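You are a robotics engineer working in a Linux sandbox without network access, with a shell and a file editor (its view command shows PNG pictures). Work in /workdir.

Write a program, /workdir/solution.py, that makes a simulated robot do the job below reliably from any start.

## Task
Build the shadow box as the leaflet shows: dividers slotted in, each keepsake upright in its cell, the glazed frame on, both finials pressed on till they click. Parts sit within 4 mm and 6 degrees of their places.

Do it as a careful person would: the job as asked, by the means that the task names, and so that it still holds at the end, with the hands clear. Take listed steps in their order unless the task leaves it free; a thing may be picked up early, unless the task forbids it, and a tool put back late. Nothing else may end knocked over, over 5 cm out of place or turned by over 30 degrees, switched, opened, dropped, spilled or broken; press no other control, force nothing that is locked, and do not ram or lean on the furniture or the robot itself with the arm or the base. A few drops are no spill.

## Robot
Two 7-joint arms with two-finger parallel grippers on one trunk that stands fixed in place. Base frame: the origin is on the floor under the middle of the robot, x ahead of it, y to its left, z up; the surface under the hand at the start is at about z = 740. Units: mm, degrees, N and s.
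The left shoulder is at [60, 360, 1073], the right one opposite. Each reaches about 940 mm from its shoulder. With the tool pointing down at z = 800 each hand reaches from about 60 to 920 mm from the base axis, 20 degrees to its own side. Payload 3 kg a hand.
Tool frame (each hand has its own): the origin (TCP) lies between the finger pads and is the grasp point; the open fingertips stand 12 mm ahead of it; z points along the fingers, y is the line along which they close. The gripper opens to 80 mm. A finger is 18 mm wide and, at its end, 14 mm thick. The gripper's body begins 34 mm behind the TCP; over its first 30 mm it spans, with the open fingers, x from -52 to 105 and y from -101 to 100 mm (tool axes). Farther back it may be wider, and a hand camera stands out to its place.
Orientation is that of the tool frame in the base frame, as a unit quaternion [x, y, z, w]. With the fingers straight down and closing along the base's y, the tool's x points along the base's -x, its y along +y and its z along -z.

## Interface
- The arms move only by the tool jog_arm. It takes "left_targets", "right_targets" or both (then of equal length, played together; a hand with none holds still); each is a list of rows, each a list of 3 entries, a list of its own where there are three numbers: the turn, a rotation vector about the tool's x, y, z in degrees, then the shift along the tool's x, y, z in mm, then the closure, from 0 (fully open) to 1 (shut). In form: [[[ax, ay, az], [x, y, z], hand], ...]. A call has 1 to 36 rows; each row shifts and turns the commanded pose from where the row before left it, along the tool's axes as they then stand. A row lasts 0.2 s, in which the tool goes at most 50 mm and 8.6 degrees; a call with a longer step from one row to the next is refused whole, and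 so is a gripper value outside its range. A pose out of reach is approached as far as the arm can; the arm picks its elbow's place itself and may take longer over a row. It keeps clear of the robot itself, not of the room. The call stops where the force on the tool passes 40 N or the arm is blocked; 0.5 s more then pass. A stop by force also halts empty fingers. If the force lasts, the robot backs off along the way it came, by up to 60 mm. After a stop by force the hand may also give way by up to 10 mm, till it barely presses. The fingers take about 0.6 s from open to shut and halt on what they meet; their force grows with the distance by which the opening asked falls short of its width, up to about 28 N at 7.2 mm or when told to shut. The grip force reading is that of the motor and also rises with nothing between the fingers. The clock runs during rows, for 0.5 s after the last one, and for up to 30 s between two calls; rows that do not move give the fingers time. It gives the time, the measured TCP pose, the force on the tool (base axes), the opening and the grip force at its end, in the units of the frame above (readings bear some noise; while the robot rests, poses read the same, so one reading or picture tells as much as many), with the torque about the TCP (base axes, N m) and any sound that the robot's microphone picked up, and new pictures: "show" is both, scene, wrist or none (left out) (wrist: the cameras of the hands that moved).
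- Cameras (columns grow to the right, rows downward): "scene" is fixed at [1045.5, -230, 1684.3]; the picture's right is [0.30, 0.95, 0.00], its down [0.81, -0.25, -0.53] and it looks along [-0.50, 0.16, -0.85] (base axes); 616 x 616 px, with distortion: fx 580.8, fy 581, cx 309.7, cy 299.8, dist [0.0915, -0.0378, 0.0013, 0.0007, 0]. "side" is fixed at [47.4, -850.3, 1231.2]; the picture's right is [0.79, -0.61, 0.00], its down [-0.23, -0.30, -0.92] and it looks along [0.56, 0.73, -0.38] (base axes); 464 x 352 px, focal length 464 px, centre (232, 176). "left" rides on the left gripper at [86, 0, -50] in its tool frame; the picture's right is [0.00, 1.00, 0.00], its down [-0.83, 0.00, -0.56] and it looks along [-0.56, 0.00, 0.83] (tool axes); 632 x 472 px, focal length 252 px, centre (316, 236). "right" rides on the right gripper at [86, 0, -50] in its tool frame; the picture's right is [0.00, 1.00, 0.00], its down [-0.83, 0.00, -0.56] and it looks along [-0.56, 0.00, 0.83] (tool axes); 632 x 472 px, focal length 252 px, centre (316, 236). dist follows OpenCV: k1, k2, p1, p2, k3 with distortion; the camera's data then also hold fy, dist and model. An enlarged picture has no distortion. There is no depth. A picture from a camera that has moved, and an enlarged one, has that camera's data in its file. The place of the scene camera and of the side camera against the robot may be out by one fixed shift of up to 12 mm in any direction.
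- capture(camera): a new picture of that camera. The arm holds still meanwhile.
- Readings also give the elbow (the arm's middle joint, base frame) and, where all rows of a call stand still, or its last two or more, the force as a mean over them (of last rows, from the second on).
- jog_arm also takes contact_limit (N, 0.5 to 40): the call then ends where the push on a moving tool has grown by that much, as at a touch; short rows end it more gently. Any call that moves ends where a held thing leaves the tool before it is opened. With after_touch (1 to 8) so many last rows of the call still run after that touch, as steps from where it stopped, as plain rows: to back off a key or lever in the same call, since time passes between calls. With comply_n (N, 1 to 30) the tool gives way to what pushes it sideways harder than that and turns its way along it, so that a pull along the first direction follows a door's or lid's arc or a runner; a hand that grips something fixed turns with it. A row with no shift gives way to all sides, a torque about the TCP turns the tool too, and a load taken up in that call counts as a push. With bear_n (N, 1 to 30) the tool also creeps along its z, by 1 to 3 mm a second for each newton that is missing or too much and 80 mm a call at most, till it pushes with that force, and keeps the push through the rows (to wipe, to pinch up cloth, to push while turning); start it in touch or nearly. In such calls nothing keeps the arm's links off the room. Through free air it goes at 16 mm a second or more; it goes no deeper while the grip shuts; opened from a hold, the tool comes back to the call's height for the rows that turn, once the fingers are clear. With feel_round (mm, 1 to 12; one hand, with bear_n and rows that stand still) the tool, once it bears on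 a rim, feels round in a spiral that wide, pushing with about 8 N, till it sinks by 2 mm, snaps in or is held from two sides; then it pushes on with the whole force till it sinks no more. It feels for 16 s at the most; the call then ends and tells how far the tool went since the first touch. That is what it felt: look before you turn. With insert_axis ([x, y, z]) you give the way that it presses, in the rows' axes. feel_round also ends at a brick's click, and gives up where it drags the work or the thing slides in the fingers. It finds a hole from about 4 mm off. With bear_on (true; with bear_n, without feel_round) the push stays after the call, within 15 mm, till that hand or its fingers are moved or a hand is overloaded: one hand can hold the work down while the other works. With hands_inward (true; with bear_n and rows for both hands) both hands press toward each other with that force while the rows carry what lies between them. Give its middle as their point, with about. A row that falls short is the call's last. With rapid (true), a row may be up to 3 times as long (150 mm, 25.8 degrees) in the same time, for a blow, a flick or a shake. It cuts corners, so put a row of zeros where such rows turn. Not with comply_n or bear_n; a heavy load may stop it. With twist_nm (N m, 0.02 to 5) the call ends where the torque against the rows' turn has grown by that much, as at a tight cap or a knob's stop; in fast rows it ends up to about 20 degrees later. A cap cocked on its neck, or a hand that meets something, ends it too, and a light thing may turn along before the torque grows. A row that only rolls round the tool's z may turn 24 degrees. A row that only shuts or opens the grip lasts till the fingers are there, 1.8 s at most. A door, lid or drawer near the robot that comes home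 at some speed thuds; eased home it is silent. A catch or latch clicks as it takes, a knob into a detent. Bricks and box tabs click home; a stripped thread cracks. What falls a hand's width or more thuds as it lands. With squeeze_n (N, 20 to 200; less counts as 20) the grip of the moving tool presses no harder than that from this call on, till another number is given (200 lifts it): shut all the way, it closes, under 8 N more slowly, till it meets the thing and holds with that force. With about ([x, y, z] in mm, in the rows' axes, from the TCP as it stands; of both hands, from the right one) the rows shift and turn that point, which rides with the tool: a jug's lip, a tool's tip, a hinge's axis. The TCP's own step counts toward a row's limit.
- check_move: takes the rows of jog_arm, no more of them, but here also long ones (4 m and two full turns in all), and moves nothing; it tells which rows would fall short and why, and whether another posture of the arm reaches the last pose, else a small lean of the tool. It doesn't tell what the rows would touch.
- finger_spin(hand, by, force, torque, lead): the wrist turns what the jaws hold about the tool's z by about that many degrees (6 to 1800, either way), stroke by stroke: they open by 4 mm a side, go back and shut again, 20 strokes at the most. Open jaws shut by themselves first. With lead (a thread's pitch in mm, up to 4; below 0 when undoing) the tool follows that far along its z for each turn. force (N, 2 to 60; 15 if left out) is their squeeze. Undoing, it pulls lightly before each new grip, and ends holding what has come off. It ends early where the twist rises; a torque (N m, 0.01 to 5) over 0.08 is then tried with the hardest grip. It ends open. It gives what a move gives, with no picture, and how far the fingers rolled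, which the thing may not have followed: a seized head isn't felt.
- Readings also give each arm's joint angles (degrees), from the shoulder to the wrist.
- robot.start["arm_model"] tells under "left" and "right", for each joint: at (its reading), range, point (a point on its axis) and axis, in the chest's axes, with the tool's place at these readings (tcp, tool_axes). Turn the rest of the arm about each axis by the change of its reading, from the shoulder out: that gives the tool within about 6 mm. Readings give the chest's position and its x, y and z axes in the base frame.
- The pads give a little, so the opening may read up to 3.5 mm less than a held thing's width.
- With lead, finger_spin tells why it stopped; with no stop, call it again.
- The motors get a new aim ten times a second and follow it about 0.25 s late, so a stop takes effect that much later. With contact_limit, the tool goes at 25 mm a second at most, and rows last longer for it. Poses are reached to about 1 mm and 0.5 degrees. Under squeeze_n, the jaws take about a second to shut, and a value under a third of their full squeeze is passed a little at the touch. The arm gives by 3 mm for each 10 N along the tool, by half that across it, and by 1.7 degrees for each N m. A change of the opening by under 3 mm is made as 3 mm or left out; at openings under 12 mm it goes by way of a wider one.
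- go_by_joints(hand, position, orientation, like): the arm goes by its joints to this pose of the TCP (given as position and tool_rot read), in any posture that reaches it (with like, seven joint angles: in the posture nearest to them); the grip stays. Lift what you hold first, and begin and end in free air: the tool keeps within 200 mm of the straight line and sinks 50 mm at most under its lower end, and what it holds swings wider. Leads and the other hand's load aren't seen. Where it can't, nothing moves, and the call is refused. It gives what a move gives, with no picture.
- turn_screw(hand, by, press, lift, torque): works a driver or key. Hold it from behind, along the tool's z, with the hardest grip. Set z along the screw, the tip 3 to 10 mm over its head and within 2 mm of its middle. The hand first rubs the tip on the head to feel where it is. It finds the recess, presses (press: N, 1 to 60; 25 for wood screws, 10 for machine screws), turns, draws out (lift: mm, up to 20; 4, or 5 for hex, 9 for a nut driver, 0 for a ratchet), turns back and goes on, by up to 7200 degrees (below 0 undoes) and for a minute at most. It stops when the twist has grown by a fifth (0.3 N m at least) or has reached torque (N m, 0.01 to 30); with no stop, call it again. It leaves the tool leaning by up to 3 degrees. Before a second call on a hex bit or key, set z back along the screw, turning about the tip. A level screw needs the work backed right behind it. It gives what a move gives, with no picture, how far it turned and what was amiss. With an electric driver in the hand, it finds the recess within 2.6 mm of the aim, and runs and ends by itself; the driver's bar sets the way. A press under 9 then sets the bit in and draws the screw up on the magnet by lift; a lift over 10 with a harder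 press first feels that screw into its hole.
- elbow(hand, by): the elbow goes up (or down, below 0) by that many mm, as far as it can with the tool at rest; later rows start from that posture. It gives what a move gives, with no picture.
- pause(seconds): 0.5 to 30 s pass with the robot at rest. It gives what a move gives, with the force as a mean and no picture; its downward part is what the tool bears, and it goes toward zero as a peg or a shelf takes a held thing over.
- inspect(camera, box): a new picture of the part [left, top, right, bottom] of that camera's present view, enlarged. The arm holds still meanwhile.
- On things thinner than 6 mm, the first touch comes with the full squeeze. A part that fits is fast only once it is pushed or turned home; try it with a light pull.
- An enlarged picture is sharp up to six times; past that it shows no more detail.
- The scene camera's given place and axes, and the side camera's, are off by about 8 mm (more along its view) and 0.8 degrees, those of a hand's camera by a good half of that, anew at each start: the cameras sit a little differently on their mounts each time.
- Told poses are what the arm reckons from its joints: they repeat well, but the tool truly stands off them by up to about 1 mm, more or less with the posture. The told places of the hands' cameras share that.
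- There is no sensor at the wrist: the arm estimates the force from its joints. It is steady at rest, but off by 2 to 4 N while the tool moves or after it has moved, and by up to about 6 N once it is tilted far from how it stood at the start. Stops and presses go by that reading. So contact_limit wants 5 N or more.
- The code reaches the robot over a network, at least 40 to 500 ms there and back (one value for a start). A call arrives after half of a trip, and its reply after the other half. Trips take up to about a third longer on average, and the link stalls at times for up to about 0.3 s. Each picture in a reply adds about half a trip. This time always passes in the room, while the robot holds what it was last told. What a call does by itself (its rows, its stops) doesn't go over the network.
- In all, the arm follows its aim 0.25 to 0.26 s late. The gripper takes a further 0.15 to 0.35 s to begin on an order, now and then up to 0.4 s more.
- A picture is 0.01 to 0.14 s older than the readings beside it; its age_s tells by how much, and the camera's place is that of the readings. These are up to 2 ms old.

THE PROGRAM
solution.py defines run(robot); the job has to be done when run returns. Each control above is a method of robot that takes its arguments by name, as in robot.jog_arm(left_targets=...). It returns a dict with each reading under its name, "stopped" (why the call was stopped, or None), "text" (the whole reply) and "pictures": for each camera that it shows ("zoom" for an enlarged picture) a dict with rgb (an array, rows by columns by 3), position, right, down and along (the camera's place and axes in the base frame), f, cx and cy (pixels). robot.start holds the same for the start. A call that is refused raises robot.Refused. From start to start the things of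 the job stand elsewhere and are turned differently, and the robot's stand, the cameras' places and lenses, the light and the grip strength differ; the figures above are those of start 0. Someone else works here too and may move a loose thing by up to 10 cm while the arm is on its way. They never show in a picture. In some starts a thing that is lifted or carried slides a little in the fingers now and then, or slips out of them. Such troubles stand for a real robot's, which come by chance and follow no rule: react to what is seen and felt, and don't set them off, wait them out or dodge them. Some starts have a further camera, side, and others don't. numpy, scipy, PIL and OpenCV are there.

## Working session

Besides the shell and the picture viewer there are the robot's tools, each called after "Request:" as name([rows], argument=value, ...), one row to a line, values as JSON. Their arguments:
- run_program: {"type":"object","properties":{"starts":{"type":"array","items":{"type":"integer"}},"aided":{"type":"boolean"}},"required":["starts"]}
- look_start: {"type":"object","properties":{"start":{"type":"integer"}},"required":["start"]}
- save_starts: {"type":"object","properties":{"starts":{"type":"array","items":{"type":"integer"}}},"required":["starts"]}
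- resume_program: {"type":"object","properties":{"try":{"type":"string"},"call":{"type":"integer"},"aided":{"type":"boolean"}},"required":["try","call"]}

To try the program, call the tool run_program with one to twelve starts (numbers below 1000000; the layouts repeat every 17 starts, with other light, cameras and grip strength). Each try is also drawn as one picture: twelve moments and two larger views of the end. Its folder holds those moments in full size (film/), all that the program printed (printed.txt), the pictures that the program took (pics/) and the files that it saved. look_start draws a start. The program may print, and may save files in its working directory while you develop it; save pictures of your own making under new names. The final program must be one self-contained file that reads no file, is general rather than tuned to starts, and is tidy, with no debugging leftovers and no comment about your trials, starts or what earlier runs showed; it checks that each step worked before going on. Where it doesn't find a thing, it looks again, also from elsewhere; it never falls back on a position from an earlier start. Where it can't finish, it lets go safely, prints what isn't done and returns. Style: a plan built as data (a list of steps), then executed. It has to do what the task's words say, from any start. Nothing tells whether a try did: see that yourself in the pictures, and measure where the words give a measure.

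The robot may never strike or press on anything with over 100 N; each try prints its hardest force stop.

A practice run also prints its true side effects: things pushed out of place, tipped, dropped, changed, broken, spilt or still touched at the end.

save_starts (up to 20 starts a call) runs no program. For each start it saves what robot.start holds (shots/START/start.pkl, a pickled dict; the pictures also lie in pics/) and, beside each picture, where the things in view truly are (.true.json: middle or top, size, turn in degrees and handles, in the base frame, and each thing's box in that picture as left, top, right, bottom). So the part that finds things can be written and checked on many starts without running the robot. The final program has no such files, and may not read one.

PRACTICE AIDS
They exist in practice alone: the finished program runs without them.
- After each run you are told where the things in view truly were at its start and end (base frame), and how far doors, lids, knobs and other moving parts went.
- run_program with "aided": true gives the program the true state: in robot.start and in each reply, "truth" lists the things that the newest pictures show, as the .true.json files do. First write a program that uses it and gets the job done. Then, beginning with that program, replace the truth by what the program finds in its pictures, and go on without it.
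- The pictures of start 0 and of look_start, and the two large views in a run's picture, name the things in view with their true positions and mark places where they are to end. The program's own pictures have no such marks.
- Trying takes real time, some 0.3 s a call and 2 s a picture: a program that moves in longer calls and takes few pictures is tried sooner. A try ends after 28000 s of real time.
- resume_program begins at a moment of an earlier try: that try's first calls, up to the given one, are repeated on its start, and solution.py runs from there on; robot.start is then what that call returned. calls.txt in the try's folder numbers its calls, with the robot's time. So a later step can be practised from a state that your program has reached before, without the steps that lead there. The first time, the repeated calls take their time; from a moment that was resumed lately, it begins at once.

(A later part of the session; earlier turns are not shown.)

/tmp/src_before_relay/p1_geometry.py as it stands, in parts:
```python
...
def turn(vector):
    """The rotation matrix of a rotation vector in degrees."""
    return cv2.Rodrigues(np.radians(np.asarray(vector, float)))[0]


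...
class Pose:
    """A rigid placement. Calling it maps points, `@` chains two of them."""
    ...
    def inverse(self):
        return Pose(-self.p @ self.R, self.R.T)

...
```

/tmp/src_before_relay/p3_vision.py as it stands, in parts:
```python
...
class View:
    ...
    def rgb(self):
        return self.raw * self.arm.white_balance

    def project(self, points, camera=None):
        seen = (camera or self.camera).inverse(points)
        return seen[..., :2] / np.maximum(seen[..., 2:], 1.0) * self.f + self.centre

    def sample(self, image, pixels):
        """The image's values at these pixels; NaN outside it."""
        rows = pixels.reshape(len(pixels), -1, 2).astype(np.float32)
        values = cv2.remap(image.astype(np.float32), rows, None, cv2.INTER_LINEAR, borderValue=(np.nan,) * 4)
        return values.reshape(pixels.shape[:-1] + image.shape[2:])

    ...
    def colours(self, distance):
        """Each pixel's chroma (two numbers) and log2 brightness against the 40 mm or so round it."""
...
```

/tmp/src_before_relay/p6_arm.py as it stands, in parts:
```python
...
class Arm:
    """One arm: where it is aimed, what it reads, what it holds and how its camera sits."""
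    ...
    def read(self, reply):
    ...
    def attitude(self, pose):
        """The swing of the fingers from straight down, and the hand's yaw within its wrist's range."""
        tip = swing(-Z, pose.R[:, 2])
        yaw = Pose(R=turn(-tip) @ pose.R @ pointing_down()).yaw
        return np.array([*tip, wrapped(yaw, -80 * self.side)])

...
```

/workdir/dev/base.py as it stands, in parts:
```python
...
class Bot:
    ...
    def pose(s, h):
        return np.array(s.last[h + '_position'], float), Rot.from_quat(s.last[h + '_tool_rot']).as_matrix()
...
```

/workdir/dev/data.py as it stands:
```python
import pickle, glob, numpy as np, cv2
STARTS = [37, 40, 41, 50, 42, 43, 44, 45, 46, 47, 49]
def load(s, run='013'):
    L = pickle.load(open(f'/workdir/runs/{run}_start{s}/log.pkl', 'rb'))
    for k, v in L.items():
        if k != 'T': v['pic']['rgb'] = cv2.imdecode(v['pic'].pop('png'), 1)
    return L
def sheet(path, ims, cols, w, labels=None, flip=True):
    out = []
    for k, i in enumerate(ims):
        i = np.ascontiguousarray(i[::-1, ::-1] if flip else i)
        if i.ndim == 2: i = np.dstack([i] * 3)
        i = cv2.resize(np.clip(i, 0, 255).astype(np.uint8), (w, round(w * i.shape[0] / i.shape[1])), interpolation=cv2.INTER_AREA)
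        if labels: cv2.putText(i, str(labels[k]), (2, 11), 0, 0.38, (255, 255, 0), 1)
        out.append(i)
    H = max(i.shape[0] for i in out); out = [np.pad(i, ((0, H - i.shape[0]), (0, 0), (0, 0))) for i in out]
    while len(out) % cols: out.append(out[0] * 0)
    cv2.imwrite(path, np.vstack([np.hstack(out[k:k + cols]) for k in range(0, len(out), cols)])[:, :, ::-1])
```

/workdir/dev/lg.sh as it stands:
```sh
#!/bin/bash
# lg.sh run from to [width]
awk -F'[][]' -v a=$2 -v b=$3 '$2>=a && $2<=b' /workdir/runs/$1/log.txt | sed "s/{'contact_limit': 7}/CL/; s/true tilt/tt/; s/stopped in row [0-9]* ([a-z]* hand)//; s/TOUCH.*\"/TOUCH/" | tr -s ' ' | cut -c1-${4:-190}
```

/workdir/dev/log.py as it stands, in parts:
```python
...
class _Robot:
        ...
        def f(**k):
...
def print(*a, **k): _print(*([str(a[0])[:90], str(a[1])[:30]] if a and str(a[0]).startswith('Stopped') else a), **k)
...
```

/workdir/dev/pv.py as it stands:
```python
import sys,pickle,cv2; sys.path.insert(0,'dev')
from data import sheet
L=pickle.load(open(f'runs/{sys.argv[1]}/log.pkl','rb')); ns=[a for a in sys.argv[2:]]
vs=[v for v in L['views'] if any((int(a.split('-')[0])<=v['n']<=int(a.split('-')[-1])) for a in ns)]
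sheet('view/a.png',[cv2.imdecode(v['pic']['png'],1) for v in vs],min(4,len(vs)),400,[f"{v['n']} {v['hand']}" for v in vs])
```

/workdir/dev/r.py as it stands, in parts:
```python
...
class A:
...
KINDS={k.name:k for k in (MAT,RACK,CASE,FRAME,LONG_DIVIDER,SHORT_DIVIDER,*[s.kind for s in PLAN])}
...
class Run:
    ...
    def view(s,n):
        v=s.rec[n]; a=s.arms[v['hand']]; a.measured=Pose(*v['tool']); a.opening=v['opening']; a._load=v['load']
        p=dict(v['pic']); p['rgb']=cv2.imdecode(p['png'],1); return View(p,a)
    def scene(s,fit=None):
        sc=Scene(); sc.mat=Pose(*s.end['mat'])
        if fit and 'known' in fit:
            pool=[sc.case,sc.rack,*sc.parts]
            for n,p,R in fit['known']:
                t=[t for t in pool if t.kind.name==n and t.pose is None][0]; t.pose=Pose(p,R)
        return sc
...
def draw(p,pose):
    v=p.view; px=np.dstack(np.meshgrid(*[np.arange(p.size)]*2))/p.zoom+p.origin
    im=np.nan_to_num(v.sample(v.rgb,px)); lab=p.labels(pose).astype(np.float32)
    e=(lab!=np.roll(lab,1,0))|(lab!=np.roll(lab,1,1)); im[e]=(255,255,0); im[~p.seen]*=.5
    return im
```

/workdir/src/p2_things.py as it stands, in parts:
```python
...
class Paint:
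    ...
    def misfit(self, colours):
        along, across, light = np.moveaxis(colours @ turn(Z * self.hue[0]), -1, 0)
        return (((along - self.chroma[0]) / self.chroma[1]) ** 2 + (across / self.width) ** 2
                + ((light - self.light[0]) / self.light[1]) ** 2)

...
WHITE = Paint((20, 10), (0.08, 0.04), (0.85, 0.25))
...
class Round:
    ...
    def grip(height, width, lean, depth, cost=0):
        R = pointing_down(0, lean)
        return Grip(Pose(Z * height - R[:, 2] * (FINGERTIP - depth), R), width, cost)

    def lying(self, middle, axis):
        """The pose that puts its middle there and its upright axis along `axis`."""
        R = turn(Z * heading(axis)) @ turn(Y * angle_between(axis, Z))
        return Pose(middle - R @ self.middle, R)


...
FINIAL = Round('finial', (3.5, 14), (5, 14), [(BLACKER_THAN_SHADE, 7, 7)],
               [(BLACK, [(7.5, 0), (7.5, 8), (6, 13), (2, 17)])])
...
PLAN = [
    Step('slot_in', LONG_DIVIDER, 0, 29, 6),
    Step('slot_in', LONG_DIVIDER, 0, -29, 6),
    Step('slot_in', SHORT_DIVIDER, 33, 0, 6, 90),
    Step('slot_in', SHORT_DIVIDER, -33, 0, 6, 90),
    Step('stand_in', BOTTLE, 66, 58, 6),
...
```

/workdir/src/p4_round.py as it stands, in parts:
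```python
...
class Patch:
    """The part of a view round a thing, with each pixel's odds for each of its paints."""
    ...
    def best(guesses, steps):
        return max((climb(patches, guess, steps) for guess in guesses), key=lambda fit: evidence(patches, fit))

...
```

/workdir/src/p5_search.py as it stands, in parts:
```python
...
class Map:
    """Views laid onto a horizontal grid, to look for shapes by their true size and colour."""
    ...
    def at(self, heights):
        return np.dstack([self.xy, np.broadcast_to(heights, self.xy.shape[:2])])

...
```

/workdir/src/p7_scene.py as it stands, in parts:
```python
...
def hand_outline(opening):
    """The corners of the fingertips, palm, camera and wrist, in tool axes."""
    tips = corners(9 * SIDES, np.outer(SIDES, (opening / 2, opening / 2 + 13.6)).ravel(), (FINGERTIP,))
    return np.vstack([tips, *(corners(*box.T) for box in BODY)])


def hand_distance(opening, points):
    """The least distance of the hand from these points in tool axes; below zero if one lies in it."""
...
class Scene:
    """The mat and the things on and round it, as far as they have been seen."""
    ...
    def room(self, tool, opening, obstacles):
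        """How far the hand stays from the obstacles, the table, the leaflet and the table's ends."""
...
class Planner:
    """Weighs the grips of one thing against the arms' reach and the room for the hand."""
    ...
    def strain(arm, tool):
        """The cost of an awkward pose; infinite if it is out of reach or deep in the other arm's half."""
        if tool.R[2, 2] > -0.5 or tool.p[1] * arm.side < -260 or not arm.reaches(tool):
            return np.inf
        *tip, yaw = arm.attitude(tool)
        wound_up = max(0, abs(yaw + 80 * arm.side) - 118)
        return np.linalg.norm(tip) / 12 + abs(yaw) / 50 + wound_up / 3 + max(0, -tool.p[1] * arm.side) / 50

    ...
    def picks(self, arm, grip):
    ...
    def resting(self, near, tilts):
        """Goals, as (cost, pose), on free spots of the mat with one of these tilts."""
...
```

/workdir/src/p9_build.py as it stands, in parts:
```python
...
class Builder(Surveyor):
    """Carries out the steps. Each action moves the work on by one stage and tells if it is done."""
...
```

```bash
cd /workdir; f(){ dev/lg.sh $1 $2 $3 ${4:-170} | grep -v -E 'edges|align|elbow|check '; }; f 042_start175 0 110 | grep -E "assign (watch|fin)|calib|SETB"; f 042_start175 805 826; echo; f 042_start175 180 204; echo; f 042_start171 193 217; echo; grep -E "passed 40|force on the tool p|blocked" runs/042_start180/log.txt runs/042_start173/log.txt | cut -c1-260
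```

```text
[22] calibrate right [495. -96.7 747.9] yaw 89.7 tilt 0.0 q 0.25 [-5. 1.1 -6.6]
[22] calibrate right [ 497.6 -122.5 747.9] yaw 179.8 tilt 0.0 q 0.18 [ -6.1 6.6 -31.8]
[22] SETBACK the right camera did not make out the case
[45] calibrate right [490.2 -49.2 748.1] yaw 89.9 tilt 0.0 q 0.90 [-4.2 -2.4 -8.3]
[45] calibrate right [512.7 -41. 748. ] yaw 179.8 tilt 0.0 q 0.32 [-0.7 -1.7 13. ]
[58] calibrate left [491. -49.4 747.8] yaw 89.9 tilt 0.0 q 0.93 [-0.8 -0.1 4.5]
[58] calibrate left [513.5 -46.7 748.1] yaw -180.0 tilt 0.0 q 0.37 [-2.3 -0.9 21.1]
[89] assign watch face False None
[89] assign finial True [ 387.3 -391.7 748. ] yaw 0.0 tilt 0.0
[89] assign finial True [279.3 30.3 740. ] yaw 0.0 tilt 0.0
[808] assign watch face True [553.3 -43.7 748. ] yaw 0.0 tilt 0.0
[815] round watch face [811, 813, 815] shift [ 5.2 0.2 -3.2] tilt 5 like [2.2 0.7 0.9] ERR [240.5 20.5 -2.7] tt 0 yaw 73.0
[815] assign watch face True [553.3 24.3 748. ] yaw 0.0 tilt 0.0
[822] round watch face [818, 820, 822] shift [1.6 2.2 2.1] tilt 5 like [1.9 0.8 1.6] ERR [236.9 90.5 2.6] tt 0 yaw 73.0
[822] examined watch face [554.9 26.6 750. ] yaw 0.0 tilt 0.0 ERR [236.9 90.6 2.5] tt 0 yaw 73.0
[822] misplacement [75.9 4. ]
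[822] misplacement [75.9 4. ]
[822] ASIDE watch face
[822] SETBACK no hand can get at the watch face

[180] transfer left cost 7.5 open 25.5 drop 0 grip [-56. 0. 25.] pick [511.9 56. 968.1] [ 0. -45. 0. -90.] put [462. 6.9 779. ] [ 0. 0. -0. -90.1]
[180] transfer right cost 0.0 open 41.0 drop 0 grip [74. -6. 13.5] pick [506.4 139.9 770.5] [-0.2 0.1 0. 89.9] put [515.8 -74. 955.8] [ 0. -135. 0. 90.]
[189] jog right CL [506.8, 139.7, 770.4] F [2.7, -1.2, -0.1] w 41.0 []
[191] picked w 25.9 short [0.3 0.1 0. ]
[203] jog left CL [499.2, 55.4, 981.3] F [0.1, 1.0, 0.8] w 25.9 [": TOUCH]
[203] SETBACK the fingers met something on their way to the long divider

[193] transfer left cost 3.5 open 25.5 drop 0 grip [-56. 0. 25.] pick [511.9 56. 968.1] [ 0. -45. 0. -90.] put [535.1 -33.1 779. ] [ 0. 0. -0. -0.]
[193] transfer right cost 0.0 open 41.0 drop 0 grip [74. -6. 13.5] pick [608.5 -45.9 787.9] [ 0.7 1.4 -0. 83.3] put [515.8 -74. 955.8] [ 0. -135. 0. 90.]
[200] jog right CL [608.7, -46.2, 787.6] F [0.3, -0.7, 1.2] w 40.9 []
[202] picked w 26.2 short [0.4 0.3 0. ]
[216] jog left CL [501.2, 54.8, 978.2] F [-2.0, 0.7, 0.0] w 26.0 [": TOUCH]
[216] SETBACK the fingers met something on their way to the short divider

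runs/042_start180/log.txt:[1215]       jog right {'bear_n': 20} [537.0, -101.8, 823.1] F [-2.0, -3.1, 6.1] w 0.0 ['heard: snap', 'stopped in row 5 (right hand): the force on the tool passed its limit at 122 N (the readings are from after the stop); the command
runs/042_start173/log.txt:[425]       jog left {} [626.5, 51.9, 773.0] F [2.8, 1.6, 6.2] w 28.2 ['stopped in row 1 (left hand): the force on the tool passed its limit at 40 N (the readings are from after the stop); the commanded pose is now the measured one']
runs/042_start173/log.txt:[446]       jog left {} [634.4, 48.3, 774.0] F [3.0, 1.6, 4.5] w 24.2 ['stopped in row 1 (left hand): the force on the tool passed its limit at 53 N (the readings are from after the stop); the commanded pose is now the measured one']
```

```bash
cd /workdir; grep -h -E "transfer .*grip \[ ?(74|60)\.|handed|met something on their way to the (long|short)" runs/042_start17[0-8]/log.txt | sed 's/drop 0//; s/cost 0.0//' | tr -s ' ' | cut -c1-170 | awk '{k=$0; sub(/^\[[0-9]*\]/,"",k)} /transfer/{t=$0; next} {print t " => " $2}' | awk 'NR<=4 || $NF=="handed"' ; python dev/pv.py 042_start175 60-89
```

```text
[194] transfer left open 41.0 grip [74. 9. 13.5] pick [696. 205.7 767.9] [ -9.9 0.7 0. -91.5] put [513.6 74. 966.4] [ -0. -45. 0. -90.] => handed
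[193] transfer right open 41.0 grip [74. -6. 13.5] pick [608.5 -45.9 787.9] [ 0.7 1.4 -0. 83.3] put [515.8 -74. 955.8] [ 0. -135. 0. 90.] => SETBACK
[257] transfer right open 41.0 grip [74. -6. 13.5] pick [611.3 -44.6 787.7] [ 1. 4.1 -0. 84.1] put [515.8 -74. 955.8] [ 0. -135. 0. 90.] => SETBACK
[323] transfer right open 41.0 grip [74. -6. 13.5] pick [613. -44.1 787.9] [ 0.8 2.6 -0. 84.8] put [515.8 -74. 955.8] [ 0. -135. 0. 90.] => SETBACK
[1084] transfer right open 41.0 grip [74. -6. 13.5] pick [629.9 -31.3 787.6] [ 0.8 2.3 -0. 85.9] put [515.8 -74. 955.8] [ 0. -135. 0. 90.] => handed
[244] transfer left open 41.0 grip [74. 6. 13.5] pick [659.8 236.1 768.2] [ -9.7 1.4 0. -91.7] put [515.8 74. 964.2] [ -0. -45. 0. -90.] => handed
[115] transfer left open 41.0 grip [74. -6. 13.5] pick [608. 80.6 810.4] [ 16.5 0.3 -0. -89.5] put [524.2 74. 964.2] [ 0. 45. -0. -90.] => handed
[579] transfer right open 41.0 grip [74. -6. 13.5] pick [513.5 142. 770.8] [-0.2 -1.1 0. 91.5] put [515.8 -74. 955.8] [ 0. -135. 0. 90.] => handed
[170] transfer left open 41.0 grip [74. 6. 13.5] pick [589.1 89.1 799.4] [ 12.9 0.7 -0. -96.5] put [515.8 74. 964.2] [ -0. -45. 0. -90.] => handed
[170] transfer left open 41.0 grip [74. 6. 13.5] pick [589.1 89.1 799.4] [ 12.9 0.7 -0. -96.5] put [515.8 74. 964.2] [ -0. -45. 0. -90.] => handed
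```

View /workdir/view/a.png

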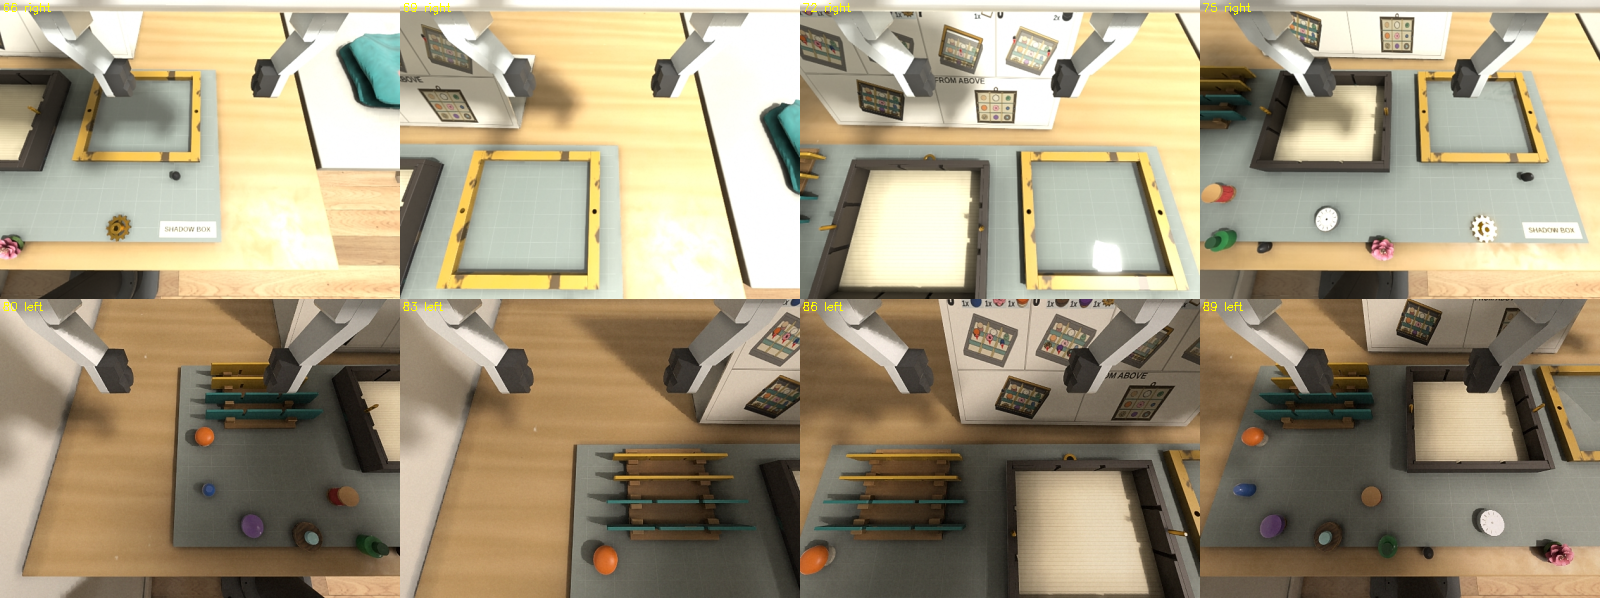

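```bash
cd /workdir; f(){ dev/lg.sh $1 $2 $3 ${4:-200} | grep -v -E 'edges|align|check '; }; f 042_start171 1917 1940 230; echo; f 042_start171 2330 2410 | grep -v "contact_limit': 12" | head -20; cat > dev/t1.py <<'EOF'
exec(open('dev/r.py').read())
R=Run('042_start175')
for n in sorted(R.rec):
    if n>89: break
    v=R.view(n)
    if v.f>260: continue
    px=v.project(np.array([[318,-64,759.],[318+6,-64,759],[318,-64-35,748]])); c=v.sample(v.colours(130),px)
    if np.isfinite(c).all(): print(n,v.arm.name,v.sample(v.rgb,px)[1:].round(),c[1].round(2).tolist(),WHITE.misfit(c)[1].round(1))
EOF
python dev/t1.py | tr -d '\n' | sed 's/\([0-9]* \(left\|right\)\)/\n\1/g'
```

```text
[1917] round rose [1913, 1915, 1917] shift [ 5.8 3.1 -1.9] tilt 176 like [2.7 2.6 2.7] ERR [-0. -0.1 -2.2] tt 180 yaw 136.0
[1917] examined rose [ 625.4 -141.6 763.6] yaw 51.7 tilt 175.6 ERR [-0. -0.1 -2.2] tt 180 yaw 136.0
[1917] misplacement [146. 7.9]
[1917] misplacement [146. 7.9]
[1917] ASIDE rose
[1921] transfer left cost 20.6 open 54.2 drop 0 grip [ 0. 0. 21.] pick [520. 12.2 960. ] [ -90. -0. 0. -180.] put [466. 181.1 769. ] [ 0. 0. 0. -18.]
[1921] transfer right cost 0.0 open 39.2 drop 0 grip [-0. 0. 1.] pick [ 625.3 -141.7 762.6] [-3.4 2.7 0. 87.7] put [520. -7.8 960. ] [90. -0. 0. 90.]
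[1922] elbow {'hand': 'right', 'by': 250} [182.0, -341.0, 1374.9] [182.0, -341.0, 1374.9] ['right hand out of reach, approached as far as the arm can: row 1']
[1924] elbow {'hand': 'right', 'by': 250} [177.0, -312.0, 1374.1] [177.0, -312.0, 1374.1] ['right hand out of reach, approached as far as the arm can: row 1']
[1931] shift_of rose [-0.2 0.6]
[1932] jog right CL [625.3, -141.6, 761.9] F [2.7, -1.1, 1.0] w 39.6 []
[1934] picked w 31.9 short [-0.4 0. 0.5]
[1937] jog left {} [548.1, 173.6, 960.8] F [-0.3, -1.4, -3.8] w 53.9 ['the left forearm leant on something, up to 32 N', ': the arm was blocked (forearm on something outside); the commanded pose is now the measured one']
[1937] SETBACK : the arm was blocked (forearm on something outside); the commanded pose is now the measured one
[1938] jog left {} [548.4, 173.1, 961.1] F [-0.3, -2.4, -3.5] w 53.9 ['the left forearm leant on something, up to 47 N', 'hardest press of base, trunk or arm so far: 47 N', ': the arm was blocked; the commanded pose is now the mea
[1939] elbow {'hand': 'left', 'by': 250} [203.0, 536.0, 1308.1] [184.0, 389.1, 1374.0] ['left hand out of reach, approached as far as the arm can: row 1', 'hardest press of base, trunk or arm so far: 47 N']
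[1940] jog left {} [547.9, 173.2, 960.6] F [-0.9, -2.9, -5.0] w 53.9 ['hardest press of base, trunk or arm so far: 47 N']

[2330] round toadstool [2326, 2328, 2330] shift [ 1. 6.9 -0.8] tilt 179 like [2.8 2.8 2.8] ERR [ 1.2 -0.3 -0.8] tt 180 yaw -171.0
[2330] examined toadstool [494. 297.7 773.2] yaw -174.3 tilt 179.3 ERR [ 1.2 -0.3 -0.8] tt 180 yaw -171.0
[2330] misplacement [250.7 6.8]
[2330] misplacement [250.7 6.8]
[2330] ASIDE toadstool
[2331] jog left {} [590.4, 410.6, 949.3] F [-0.9, -2.3, -0.9] w 80.1 ['hardest press of base, trunk or arm so far: 99 N']
[2333] transfer right cost 4.7 open 53.2 drop 0 grip [ 0. 0. 23.] pick [520. -10. 960.] [90. -0. 0. 0.] put [425.9 61.1 771. ] [ 0. 0. 0. 18.]
[2333] transfer left cost 0.0 open 46.2 drop 0 grip [-0. 0. 6.] pick [494.1 297.7 767.2] [ 0.1 -0.7 0. -12.3] put [520. 7. 960.] [-90. -0. 0. -90.]
[2334] jog left {} [494.2, 297.8, 792.4] F [-2.4, -0.8, -1.8] w 46.0 ['hardest press of base, trunk or arm so far: 99 N']
[2335] jog left {} [494.2, 297.9, 793.2] F [-2.2, -2.0, -0.7] w 46.0 ['hardest press of base, trunk or arm so far: 99 N']
[2336] jog left {} [493.3, 297.2, 793.4] F [-2.3, -1.4, -2.5] w 46.0 ['hardest press of base, trunk or arm so far: 99 N']
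[2337] jog left {} [494.0, 297.7, 793.2] F [-2.9, -1.9, -1.8] w 46.0 ['hardest press of base, trunk or arm so far: 99 N']
[2338] shift_of toadstool [-0.3 0.4]
[2339] jog left CL [493.8, 298.5, 767.6] F [-1.8, -1.2, -1.6] w 46.0 ['hardest press of base, trunk or arm so far: 99 N']
[2340] jog left {} [493.7, 298.5, 767.7] F [-1.9, -1.2, -1.7] w 30.8 ['hardest press of base, trunk or arm so far: 99 N']
[2341] jog left {} [493.8, 297.9, 786.9] F [-2.6, -2.1, -2.3] w 30.8 ['hardest press of base, trunk or arm so far: 99 N']
[2341] picked w 30.8 short [ 0.5 0. -0.5]
[2342] jog left {} [521.4, 7.3, 959.0] F [-1.7, -2.9, -6.8] w 30.6 ['hardest press of base, trunk or arm so far: 99 N']
[2343] jog left {} [520.0, 7.6, 958.9] F [-2.4, -1.7, -7.7] w 30.6 ['hardest press of base, trunk or arm so far: 99 N']
[2344] jog left {} [520.0, 7.5, 959.9] F [-2.3, -1.8, -7.5] w 30.6 ['hardest press of base, trunk or arm so far: 99 N']

6 left [[232. 232. 262.] [151. 156. 164.]] [-0.05999999865889549, -0.10000000149011612, 0.7599999904632568] 22.
210 right [[254. 245. 265.] [169. 170. 172.]] [-0.0, -0.07000000029802322, 0.6700000166893005] 11.
712 right [[255. 245. 266.] [171. 173. 174.]] [-0.0, -0.07000000029802322, 0.6499999761581421] 12.
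029 left [[224. 222. 245.] [142. 146. 156.]] [-0.03999999910593033, -0.07999999821186066, 0.7400000095367432] 17.
333 right [[254. 245. 265.] [204. 206. 208.]] [-0.0, -0.07000000029802322, 0.4099999964237213] 14.
535 right [[254. 245. 265.] [181. 183. 185.]] [-0.0, -0.07000000029802322, 0.550000011920929] 12.
875 right [[255. 245. 266.] [175. 176. 178.]] [-0.0, -0.07000000029802322, 0.6000000238418579] 12.
589 left [[221. 219. 248.] [145. 149. 158.]] [-0.05000000074505806, -0.10000000149011612, 0.7300000190734863] 21.7
```

```bash
cd /workdir; f(){ dev/lg.sh $1 $2 $3 ${4:-150} | grep -v -E 'edges|align|check |elbow|jog|settle|mispl'; }; f 042_start170 770 900 | grep -E "assign|round" | head -12; echo; f 042_start175 1526 1600 | head -14; echo; for r in 170 173 177 180; do python - <<EOF
import pickle
L=pickle.load(open('runs/042_start$r/log.pkl','rb'))
s={tuple(t['centre'])+(t['tilt'],) for v in L['views'][-60:] for t in v['truth'] or [] if 'finial' in t['name']}
print($r,s,[t['centre'] for t in L['views'][-1]['truth'] if 'frame' in t['name']])
EOF
done; grep -h handed runs/042_start17[158]/log.txt | tr -s ' ' | sed 's/array//g' | cut -c1-200 | tail -6
```

```text
[786] round cog [782, 784, 786] shift [ 88. 54. -40.] tilt 115 like [0. 0. 0.] ERR [106.6 -2.5 -40. ] tt 178 yaw 16.0
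[791] assign cog True [490.6 9.5 748. ] yaw 0.0 tilt 0.0
[798] round cog [794, 796, 798] shift [-1.9 -1.4 7.5] tilt 6 like [2.3 2.1 2.2] ERR [-2.3 1.1 7.5] tt 178 yaw 16.0
[798] assign cog False [490.6 9.5 748. ] yaw 0.0 tilt 0.0
[827] assign cog True [488.6 9.5 748. ] yaw 0.0 tilt 0.0
[834] round cog [830, 832, 834] shift [ 0.6 -0.9 8.5] tilt 1 like [2.3 2. 2.4] ERR [-1.8 1.6 8.5] tt 178 yaw 16.0
[834] assign cog False [488.6 9.5 748. ] yaw 0.0 tilt 0.0
[834] assign cog False [488.6 9.5 748. ] yaw 0.0 tilt 0.0
[865] assign cog False [509.6 -49.5 748. ] yaw -21.5 tilt 0.0
[865] assign cog False [509.6 -49.5 748. ] yaw -21.5 tilt 0.0
[865] assign cog False [509.6 -49.5 748. ] yaw -21.5 tilt 0.0
[897] assign cog False [509.6 -49.5 748. ] yaw -21.5 tilt 0.0

[1526] SETBACK SLIP 14
[1533] examined glazed frame [491. -49.8 782. ] yaw -91.1 tilt 0.0 ERR [ 1. 0.2 -0.2] tt 0 yaw -91.0
[1545] round finial [1536, 1538, 1540, 1542, 1545] shift [-3201.2 8811.9 -6423.5] tilt 0 like [ 0. 0. 0. 0. -0.] ERR [-3013.8 8568.8 -6415. ] tt 0 yaw
[1550] assign finial True [ 481.3 -171.7 748. ] yaw 0.0 tilt 0.0
[1561] round finial [1553, 1555, 1557, 1559, 1561] shift [-3.9 -2.6 -3.1] tilt 44 like [2. 2.2 1.9 0. 1.8] ERR [ 200.4 -204.3 5.4] tt 0 yaw -25.0
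[1561] examined finial [ 484. -180.9 755.5] yaw 141.9 tilt 90.0 ERR [ 200.3 -205.7 7.5] tt 0 yaw -25.0
[1561] ASIDE finial
[1562] transfer right cost 113.6 open 32.72315306965726 drop 0 grip [-12. -1.1 7.1] pick [ 479.1 -175.7 767.5] [ 0. 0. 0. 90.] put [ 466.2 -231.2 767.
[1565] shift_of finial [ 0.2 -1. ]
[1568] picked w 17.3 short [ 0.1 0.3 -0.2]
[1582] examined glazed frame [491. -49.9 782. ] yaw -91.1 tilt 0.0 ERR [ 1. 0.1 -0.2] tt 0 yaw -91.0
[1593] round finial [1585, 1587, 1589, 1591, 1593] shift [-0.2 -0.1 0.1] tilt 90 like [2.6 2.7 2.8 2.6 2.5] ERR [ 188. -259.9 7. ] tt 0 yaw -25.0
[1593] examined finial [ 462.2 -238.1 755.5] yaw 73.3 tilt 90.0 ERR [ 187.7 -259.9 7.5] tt 0 yaw -25.0
[1593] ASIDE finial

170 {(639.0, -149.0, 803.0, 0)} [[637.0, -46.0, 788.0]]
173 {(528.0, -74.0, 803.0, 0)} [[631.0, -77.0, 788.0]]
177 {(427.0, -181.0, 756.0, 0)} [[593.0, 4.0, 788.0]]
180 {(467.0, 26.0, 761.0, 104)} [[660.0, -22.0, 780.0]]
[2355] handed [('left', ([ 235. , 311.9, 1345. ]), [22.2, 19.4, -15.2, 135.0, 99.4, 91.1, -153.4]), ('right', ([ 233.9, -280. , 1338.1]), [29.5, 21.4, -11.1, 131.1, 108.8, 84.5, -62.1])]
[1315] handed [('left', ([ 242. , 353.9, 1344. ]), [-2.8, 19.3, 10.7, 134.5, 94.8, 83.9, -154.1]), ('right', ([ 224.1, -256.9, 1335.9]), [42.3, 22.7, -24.6, 131.6, 111.2, 88.6, -60.9])]
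[197] handed [('left', ([ 41.9, 342.1, 1399. ]), [20.6, -15.9, 16.2, 150.4, -72.0, 22.4, 11.3]), ('right', ([ 299. , -292.9, 1286. ]), [8.4, 35.6, 22.4, 86.3, 8.9, 99.6, -60.3])]
[1467] handed [('left', ([ 176.1, 333. , 1376.9]), [16.4, 6.8, -4.5, 136.7, 88.7, 69.4, -141.5]), ('right', ([ 249.8, -330.2, 1337. ]), [1.7, 21.9, 17.0, 130.8, 102.8, 76.7, -64.2])]
```

```bash
cd /workdir; dev/lg.sh 042_start175 1561 1563 220 | cut -c1-200 | head; python - <<'EOF'
import sys,pickle,cv2,glob,numpy as np; sys.path.insert(0,'dev')
from data import sheet
ims=[];lab=[]
for r,n0 in ((170,1142),(172,1167),(173,1795),(177,1054),(180,1293),(171,2991)):
    L=pickle.load(open(f'runs/042_start{r}/log.pkl','rb'))
    vs=[v for v in L['views'] if v['n']>n0 and v['pic']['f']<260][:2]
    for v in vs: ims.append(cv2.imdecode(v['pic']['png'],1)); lab.append(f"{r} {v['n']}")
sheet('view/a.png',ims,4,420,lab)
EOF
```

```text
[1561] round finial [1553, 1555, 1557, 1559, 1561] shift [-3.9 -2.6 -3.1] tilt 44 like [2. 2.2 1.9 0. 1.8] ERR [ 200.4 -204.3 5.4] tt 0 yaw -25.0
[1561] settle 5 [ 484. -180.9 755.5] yaw 150.0 tilt 90.0 up ratio 1.168
[1561] examined finial [ 484. -180.9 755.5] yaw 141.9 tilt 90.0 ERR [ 200.3 -205.7 7.5] tt 0 yaw -25.0
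[1561] misplacement [25.7 47.5]
[1561] ASIDE finial
[1562] transfer right cost 113.6 open 32.72315306965726 drop 0 grip [-12. -1.1 7.1] pick [ 479.1 -175.7 767.5] [ 0. 0. 0. 90.] put [ 466.2 -231.2 767.5] [ 0. 0. 0. 20.1]
```

View /workdir/view/a.png

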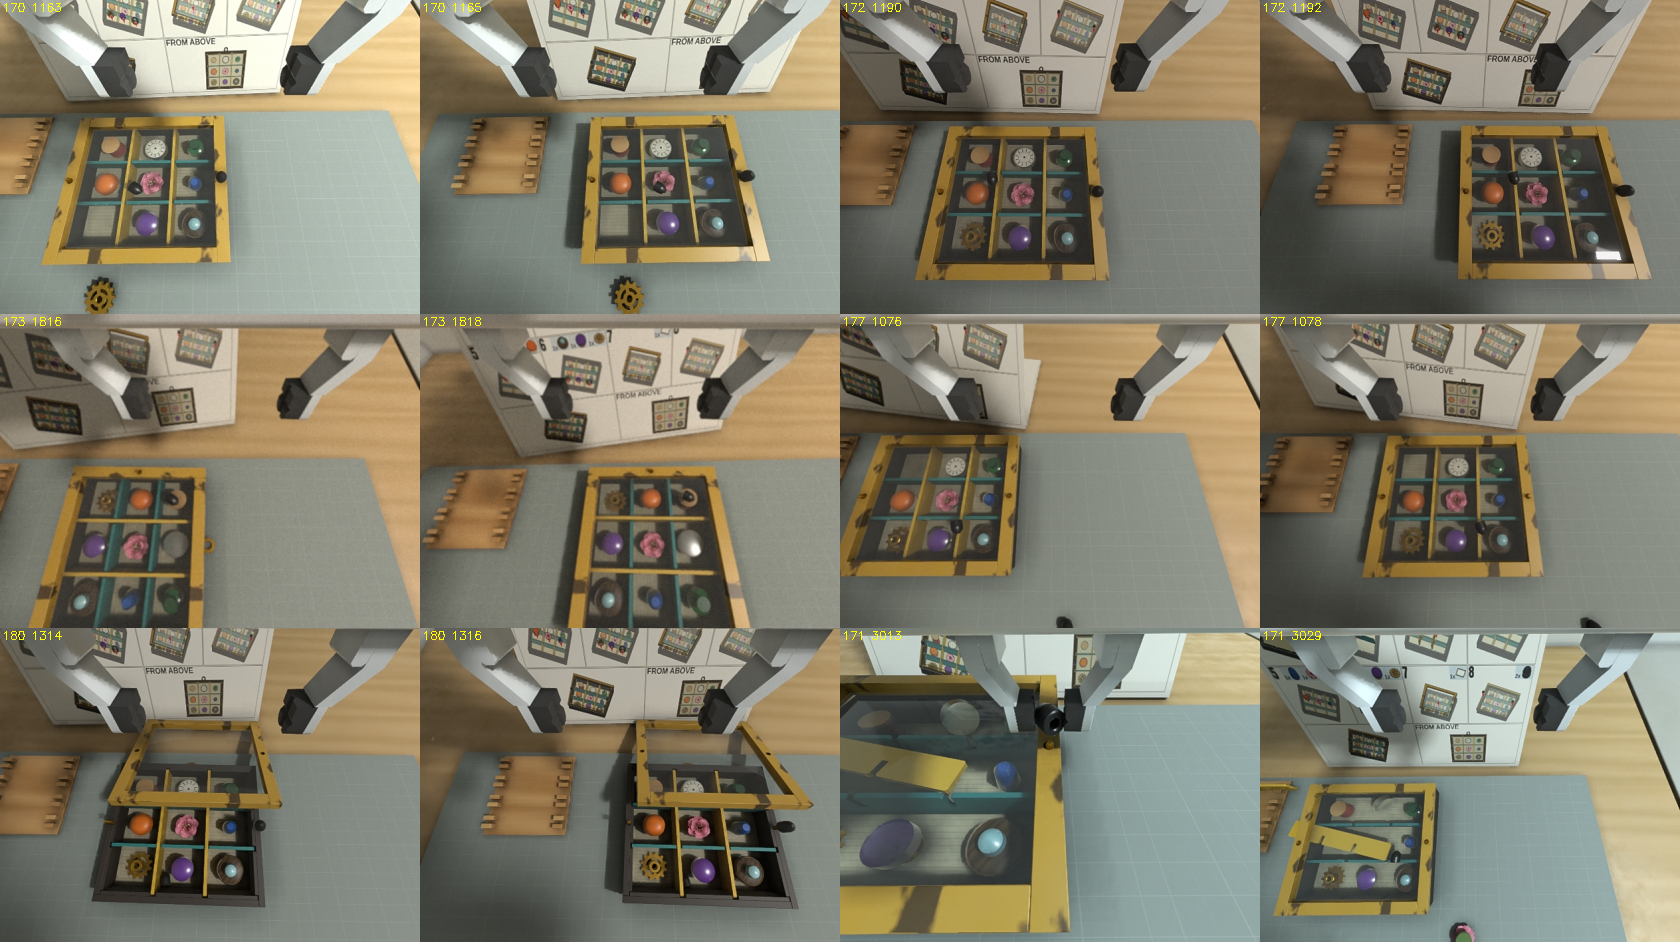

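```bash
cd /workdir; cat >> dev/r.py <<'EOF'
def builder(R,step):
    """an offline Builder with the scene as it was at the start of this step"""
    n,st=R.L['states'][step]; S=Builder.__new__(Builder); S.scene=sc=Scene(); sc.mat=Pose(*st['mat']); S.arms=[]
    for t,(p,q) in zip((sc.case,sc.rack,*sc.parts),st['things']): t.pose,t.place=p and Pose(*p),q and Pose(*q)
    for h,s in (('left',1),('right',-1)):
        a=Arm.__new__(Arm); a.name,a.side,a.shoulder,a.load,a.width=h,s,np.array([60,360*s,1073.]),None,80; S.arms.append(a)
    goal=(sc.case.pose@PLAN[step].place).p
    th=min([p for p in sc.parts if p.kind is PLAN[step].kind and not p.place],key=lambda p:np.linalg.norm(p.middle-goal) if p.pose else 1e9)
    v=A(); v.arm=S.arms[1]; th.views=[v]
    return S,th
EOF
cat > dev/t1.py <<'EOF'
exec(open('dev/r.py').read())
R=Run('042_start175'); S,th=builder(R,14)
th.pose=Pose((462.2,-238.1,755.5),FINIAL.lying(Z*0,turn(Z*73)@X).R)
P=Planner(S.scene,th)
for g in FINIAL.turning_grips[::4]:
    print(np.round(g.pose.R[:,2],1),round(hand_distance(g.width+4,g.pose.inverse(FINIAL.points)),1),len(list(P.picks(S.arms[1],g))),end=' | ')
t=P.best(S.arms,FINIAL.turning_grips,P.resting(th.middle,range(-110,111,10))); print(len(t),[(round(x.cost),round((x.put@x.grip.pose.inverse).tilt)) for x in t[:5]])
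for name,step,ns in (('042_start170',15,(1163,1165)),('042_start172',15,(1190,1192)),('042_start173',15,(1816,1818)),('042_start177',14,(1076,1078))):
    R=Run(name); S,th=builder(R,step); V=[R.view(n) for n in ns]; F=S.scene.frame.pose
    ch=Map(V,F.p-120,F.p+120,2); pts=ch.at(792.); C=np.array([v.sample(c,v.project(pts)) for v,c in zip(V,ch.colours)])
    B=np.array([v.sample(v.rgb.max(2),v.project(pts)) for v in V]).max(0); B=cv2.blur(B,(4,4)); B[(np.abs(F.inverse(pts)[...,:2])>(88,76)).any(-1)]=255
    i=np.unravel_index(np.nanargmin(B),B.shape); print(name,ch.xy[i],B[i].round(),np.sort(B.ravel())[60].round(),C[:,i[0],i[1]].round(2).tolist())
EOF
python dev/t1.py | sed 's/0000*[0-9]*//g; s/9999*[0-9]*//g'
```

```text
[-0.5  0.  -0.9] 1.5 0 | [-0.7  0.  -0.7] 1.5 0 | [-0.9  0.  -0.5] 1.5 0 | [-1.   0.  -0.2] 1.5 0 | [-1.   0.   0.1] 1.5 0 | [-0.9  0.   0.3] 1.5 0 | [-0.8  0.   0.6] 1.5 0 | [-0.6  0.   0.8] 1.5 0 | [-0.4  0.   0.9] 1.5 0 | [-0.1  0.   1. ] 1.5 0 | 0 []
042_start170 [625.6 -27.4] 57.0 63.0 [[0.02, -0.02, -1.2], [0.05, -0.0, -0.97]]
042_start172 [609.   45.5] 37.0 45.0 [[0.03, -0.00, -1.32], [0.14, 0.01, -1.64]]
042_start173 [ 510.6 -197.8] 255.0 255.0 [[nan, nan, nan], [nan, nan, nan]]
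042_start177 [555.6 -26.4] 42.0 50.0 [[0.03, -0.00, -1.34], [0.09, -0.01, -1.26]]
```

```bash
cd /workdir; cat > dev/t1.py <<'EOF'
exec(open('dev/r.py').read())
R=Run('042_start175'); S,th=builder(R,14)
th.pose=Pose((462.2,-238.1,755.5),FINIAL.lying(Z*0,turn(Z*73)@X).R)
P=Planner(S.scene,th)
for lean in (62,78,86,94,102,118):
  g=FINIAL.grip(*FINIAL.waist,lean,6)
  for s in (FINIAL.turns[0],FINIAL.turns[10]):
    t=th.pose@s@g.pose
    if t.R[2,2]<0: print(lean,t.p,S.arms[1].attitude(t),P.strain(S.arms[1],t),S.scene.room(t,29,P.obstacles),t(hand_outline(29))[:,2].min())
EOF
python dev/t1.py; grep -n "turning_grips" /tmp/src_before_relay/p2*; grep -l "ASIDE finial" runs/0[0-3]*/log.txt | tail -8 | tr '\n' ' '
```

```text
62 [ 464.5 -230.6  760.8] [-26.8   8.2   0.   73. ] 3.793333333333333 -2.0229296222265702 745.9770703777734
78 [ 464.  -232.1  761.4] [-11.5   3.5   0.   73. ] 2.4599999999999986 -0.24009082176269203 747.7599091782373
86 [ 463.8 -232.9  761.5] [-3.8  1.2  0.  73. ] 1.7933333333333292 0.8868074347439006 748.8868074347439
94 [ 463.5 -233.7  761.5] [ 3.8 -1.2  0.  73. ] 1.793333333333329 0.8868074347439006 748.8868074347439
102 [ 463.3 -234.5  761.4] [11.5 -3.5  0.  73. ] 2.4599999999999986 -0.24009082176269203 747.7599091782373
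118 [ 462.8 -236.   760.8] [26.8 -8.2  0.  73. ] 3.7933333333333343 -2.0229296222265702 745.9770703777734
82:        self.turning_grips = [self.grip(*self.waist, side * lean, 6, 0)
runs/020_start129/log.txt runs/025_start141/log.txt runs/035_start161/log.txt 
```

```bash
cd /workdir; cat > dev/t2.py <<'EOF'
exec(open('dev/r.py').read())
ims=[]
for name,n in (('042_start172',465),('042_start173',1303),('042_start178',1011),('042_start173',641),('042_start170',798),('042_start171',3004)):
    R=Run(name); f=[f for f in R.fits if 'known' in f and f['views'][-1]==n][0]; kind=KINDS[f['kind']]
    P=[Patch(R.view(k),kind,Pose(*f['start']),12,[]) for k in f['views'][:3]]
    ims+=[draw(p,Pose(*f['end'])) for p in P]
sheet('view/a.png',ims,6,240,['']*len(ims))
EOF
python dev/t2.py
```

```text
(no output)
```

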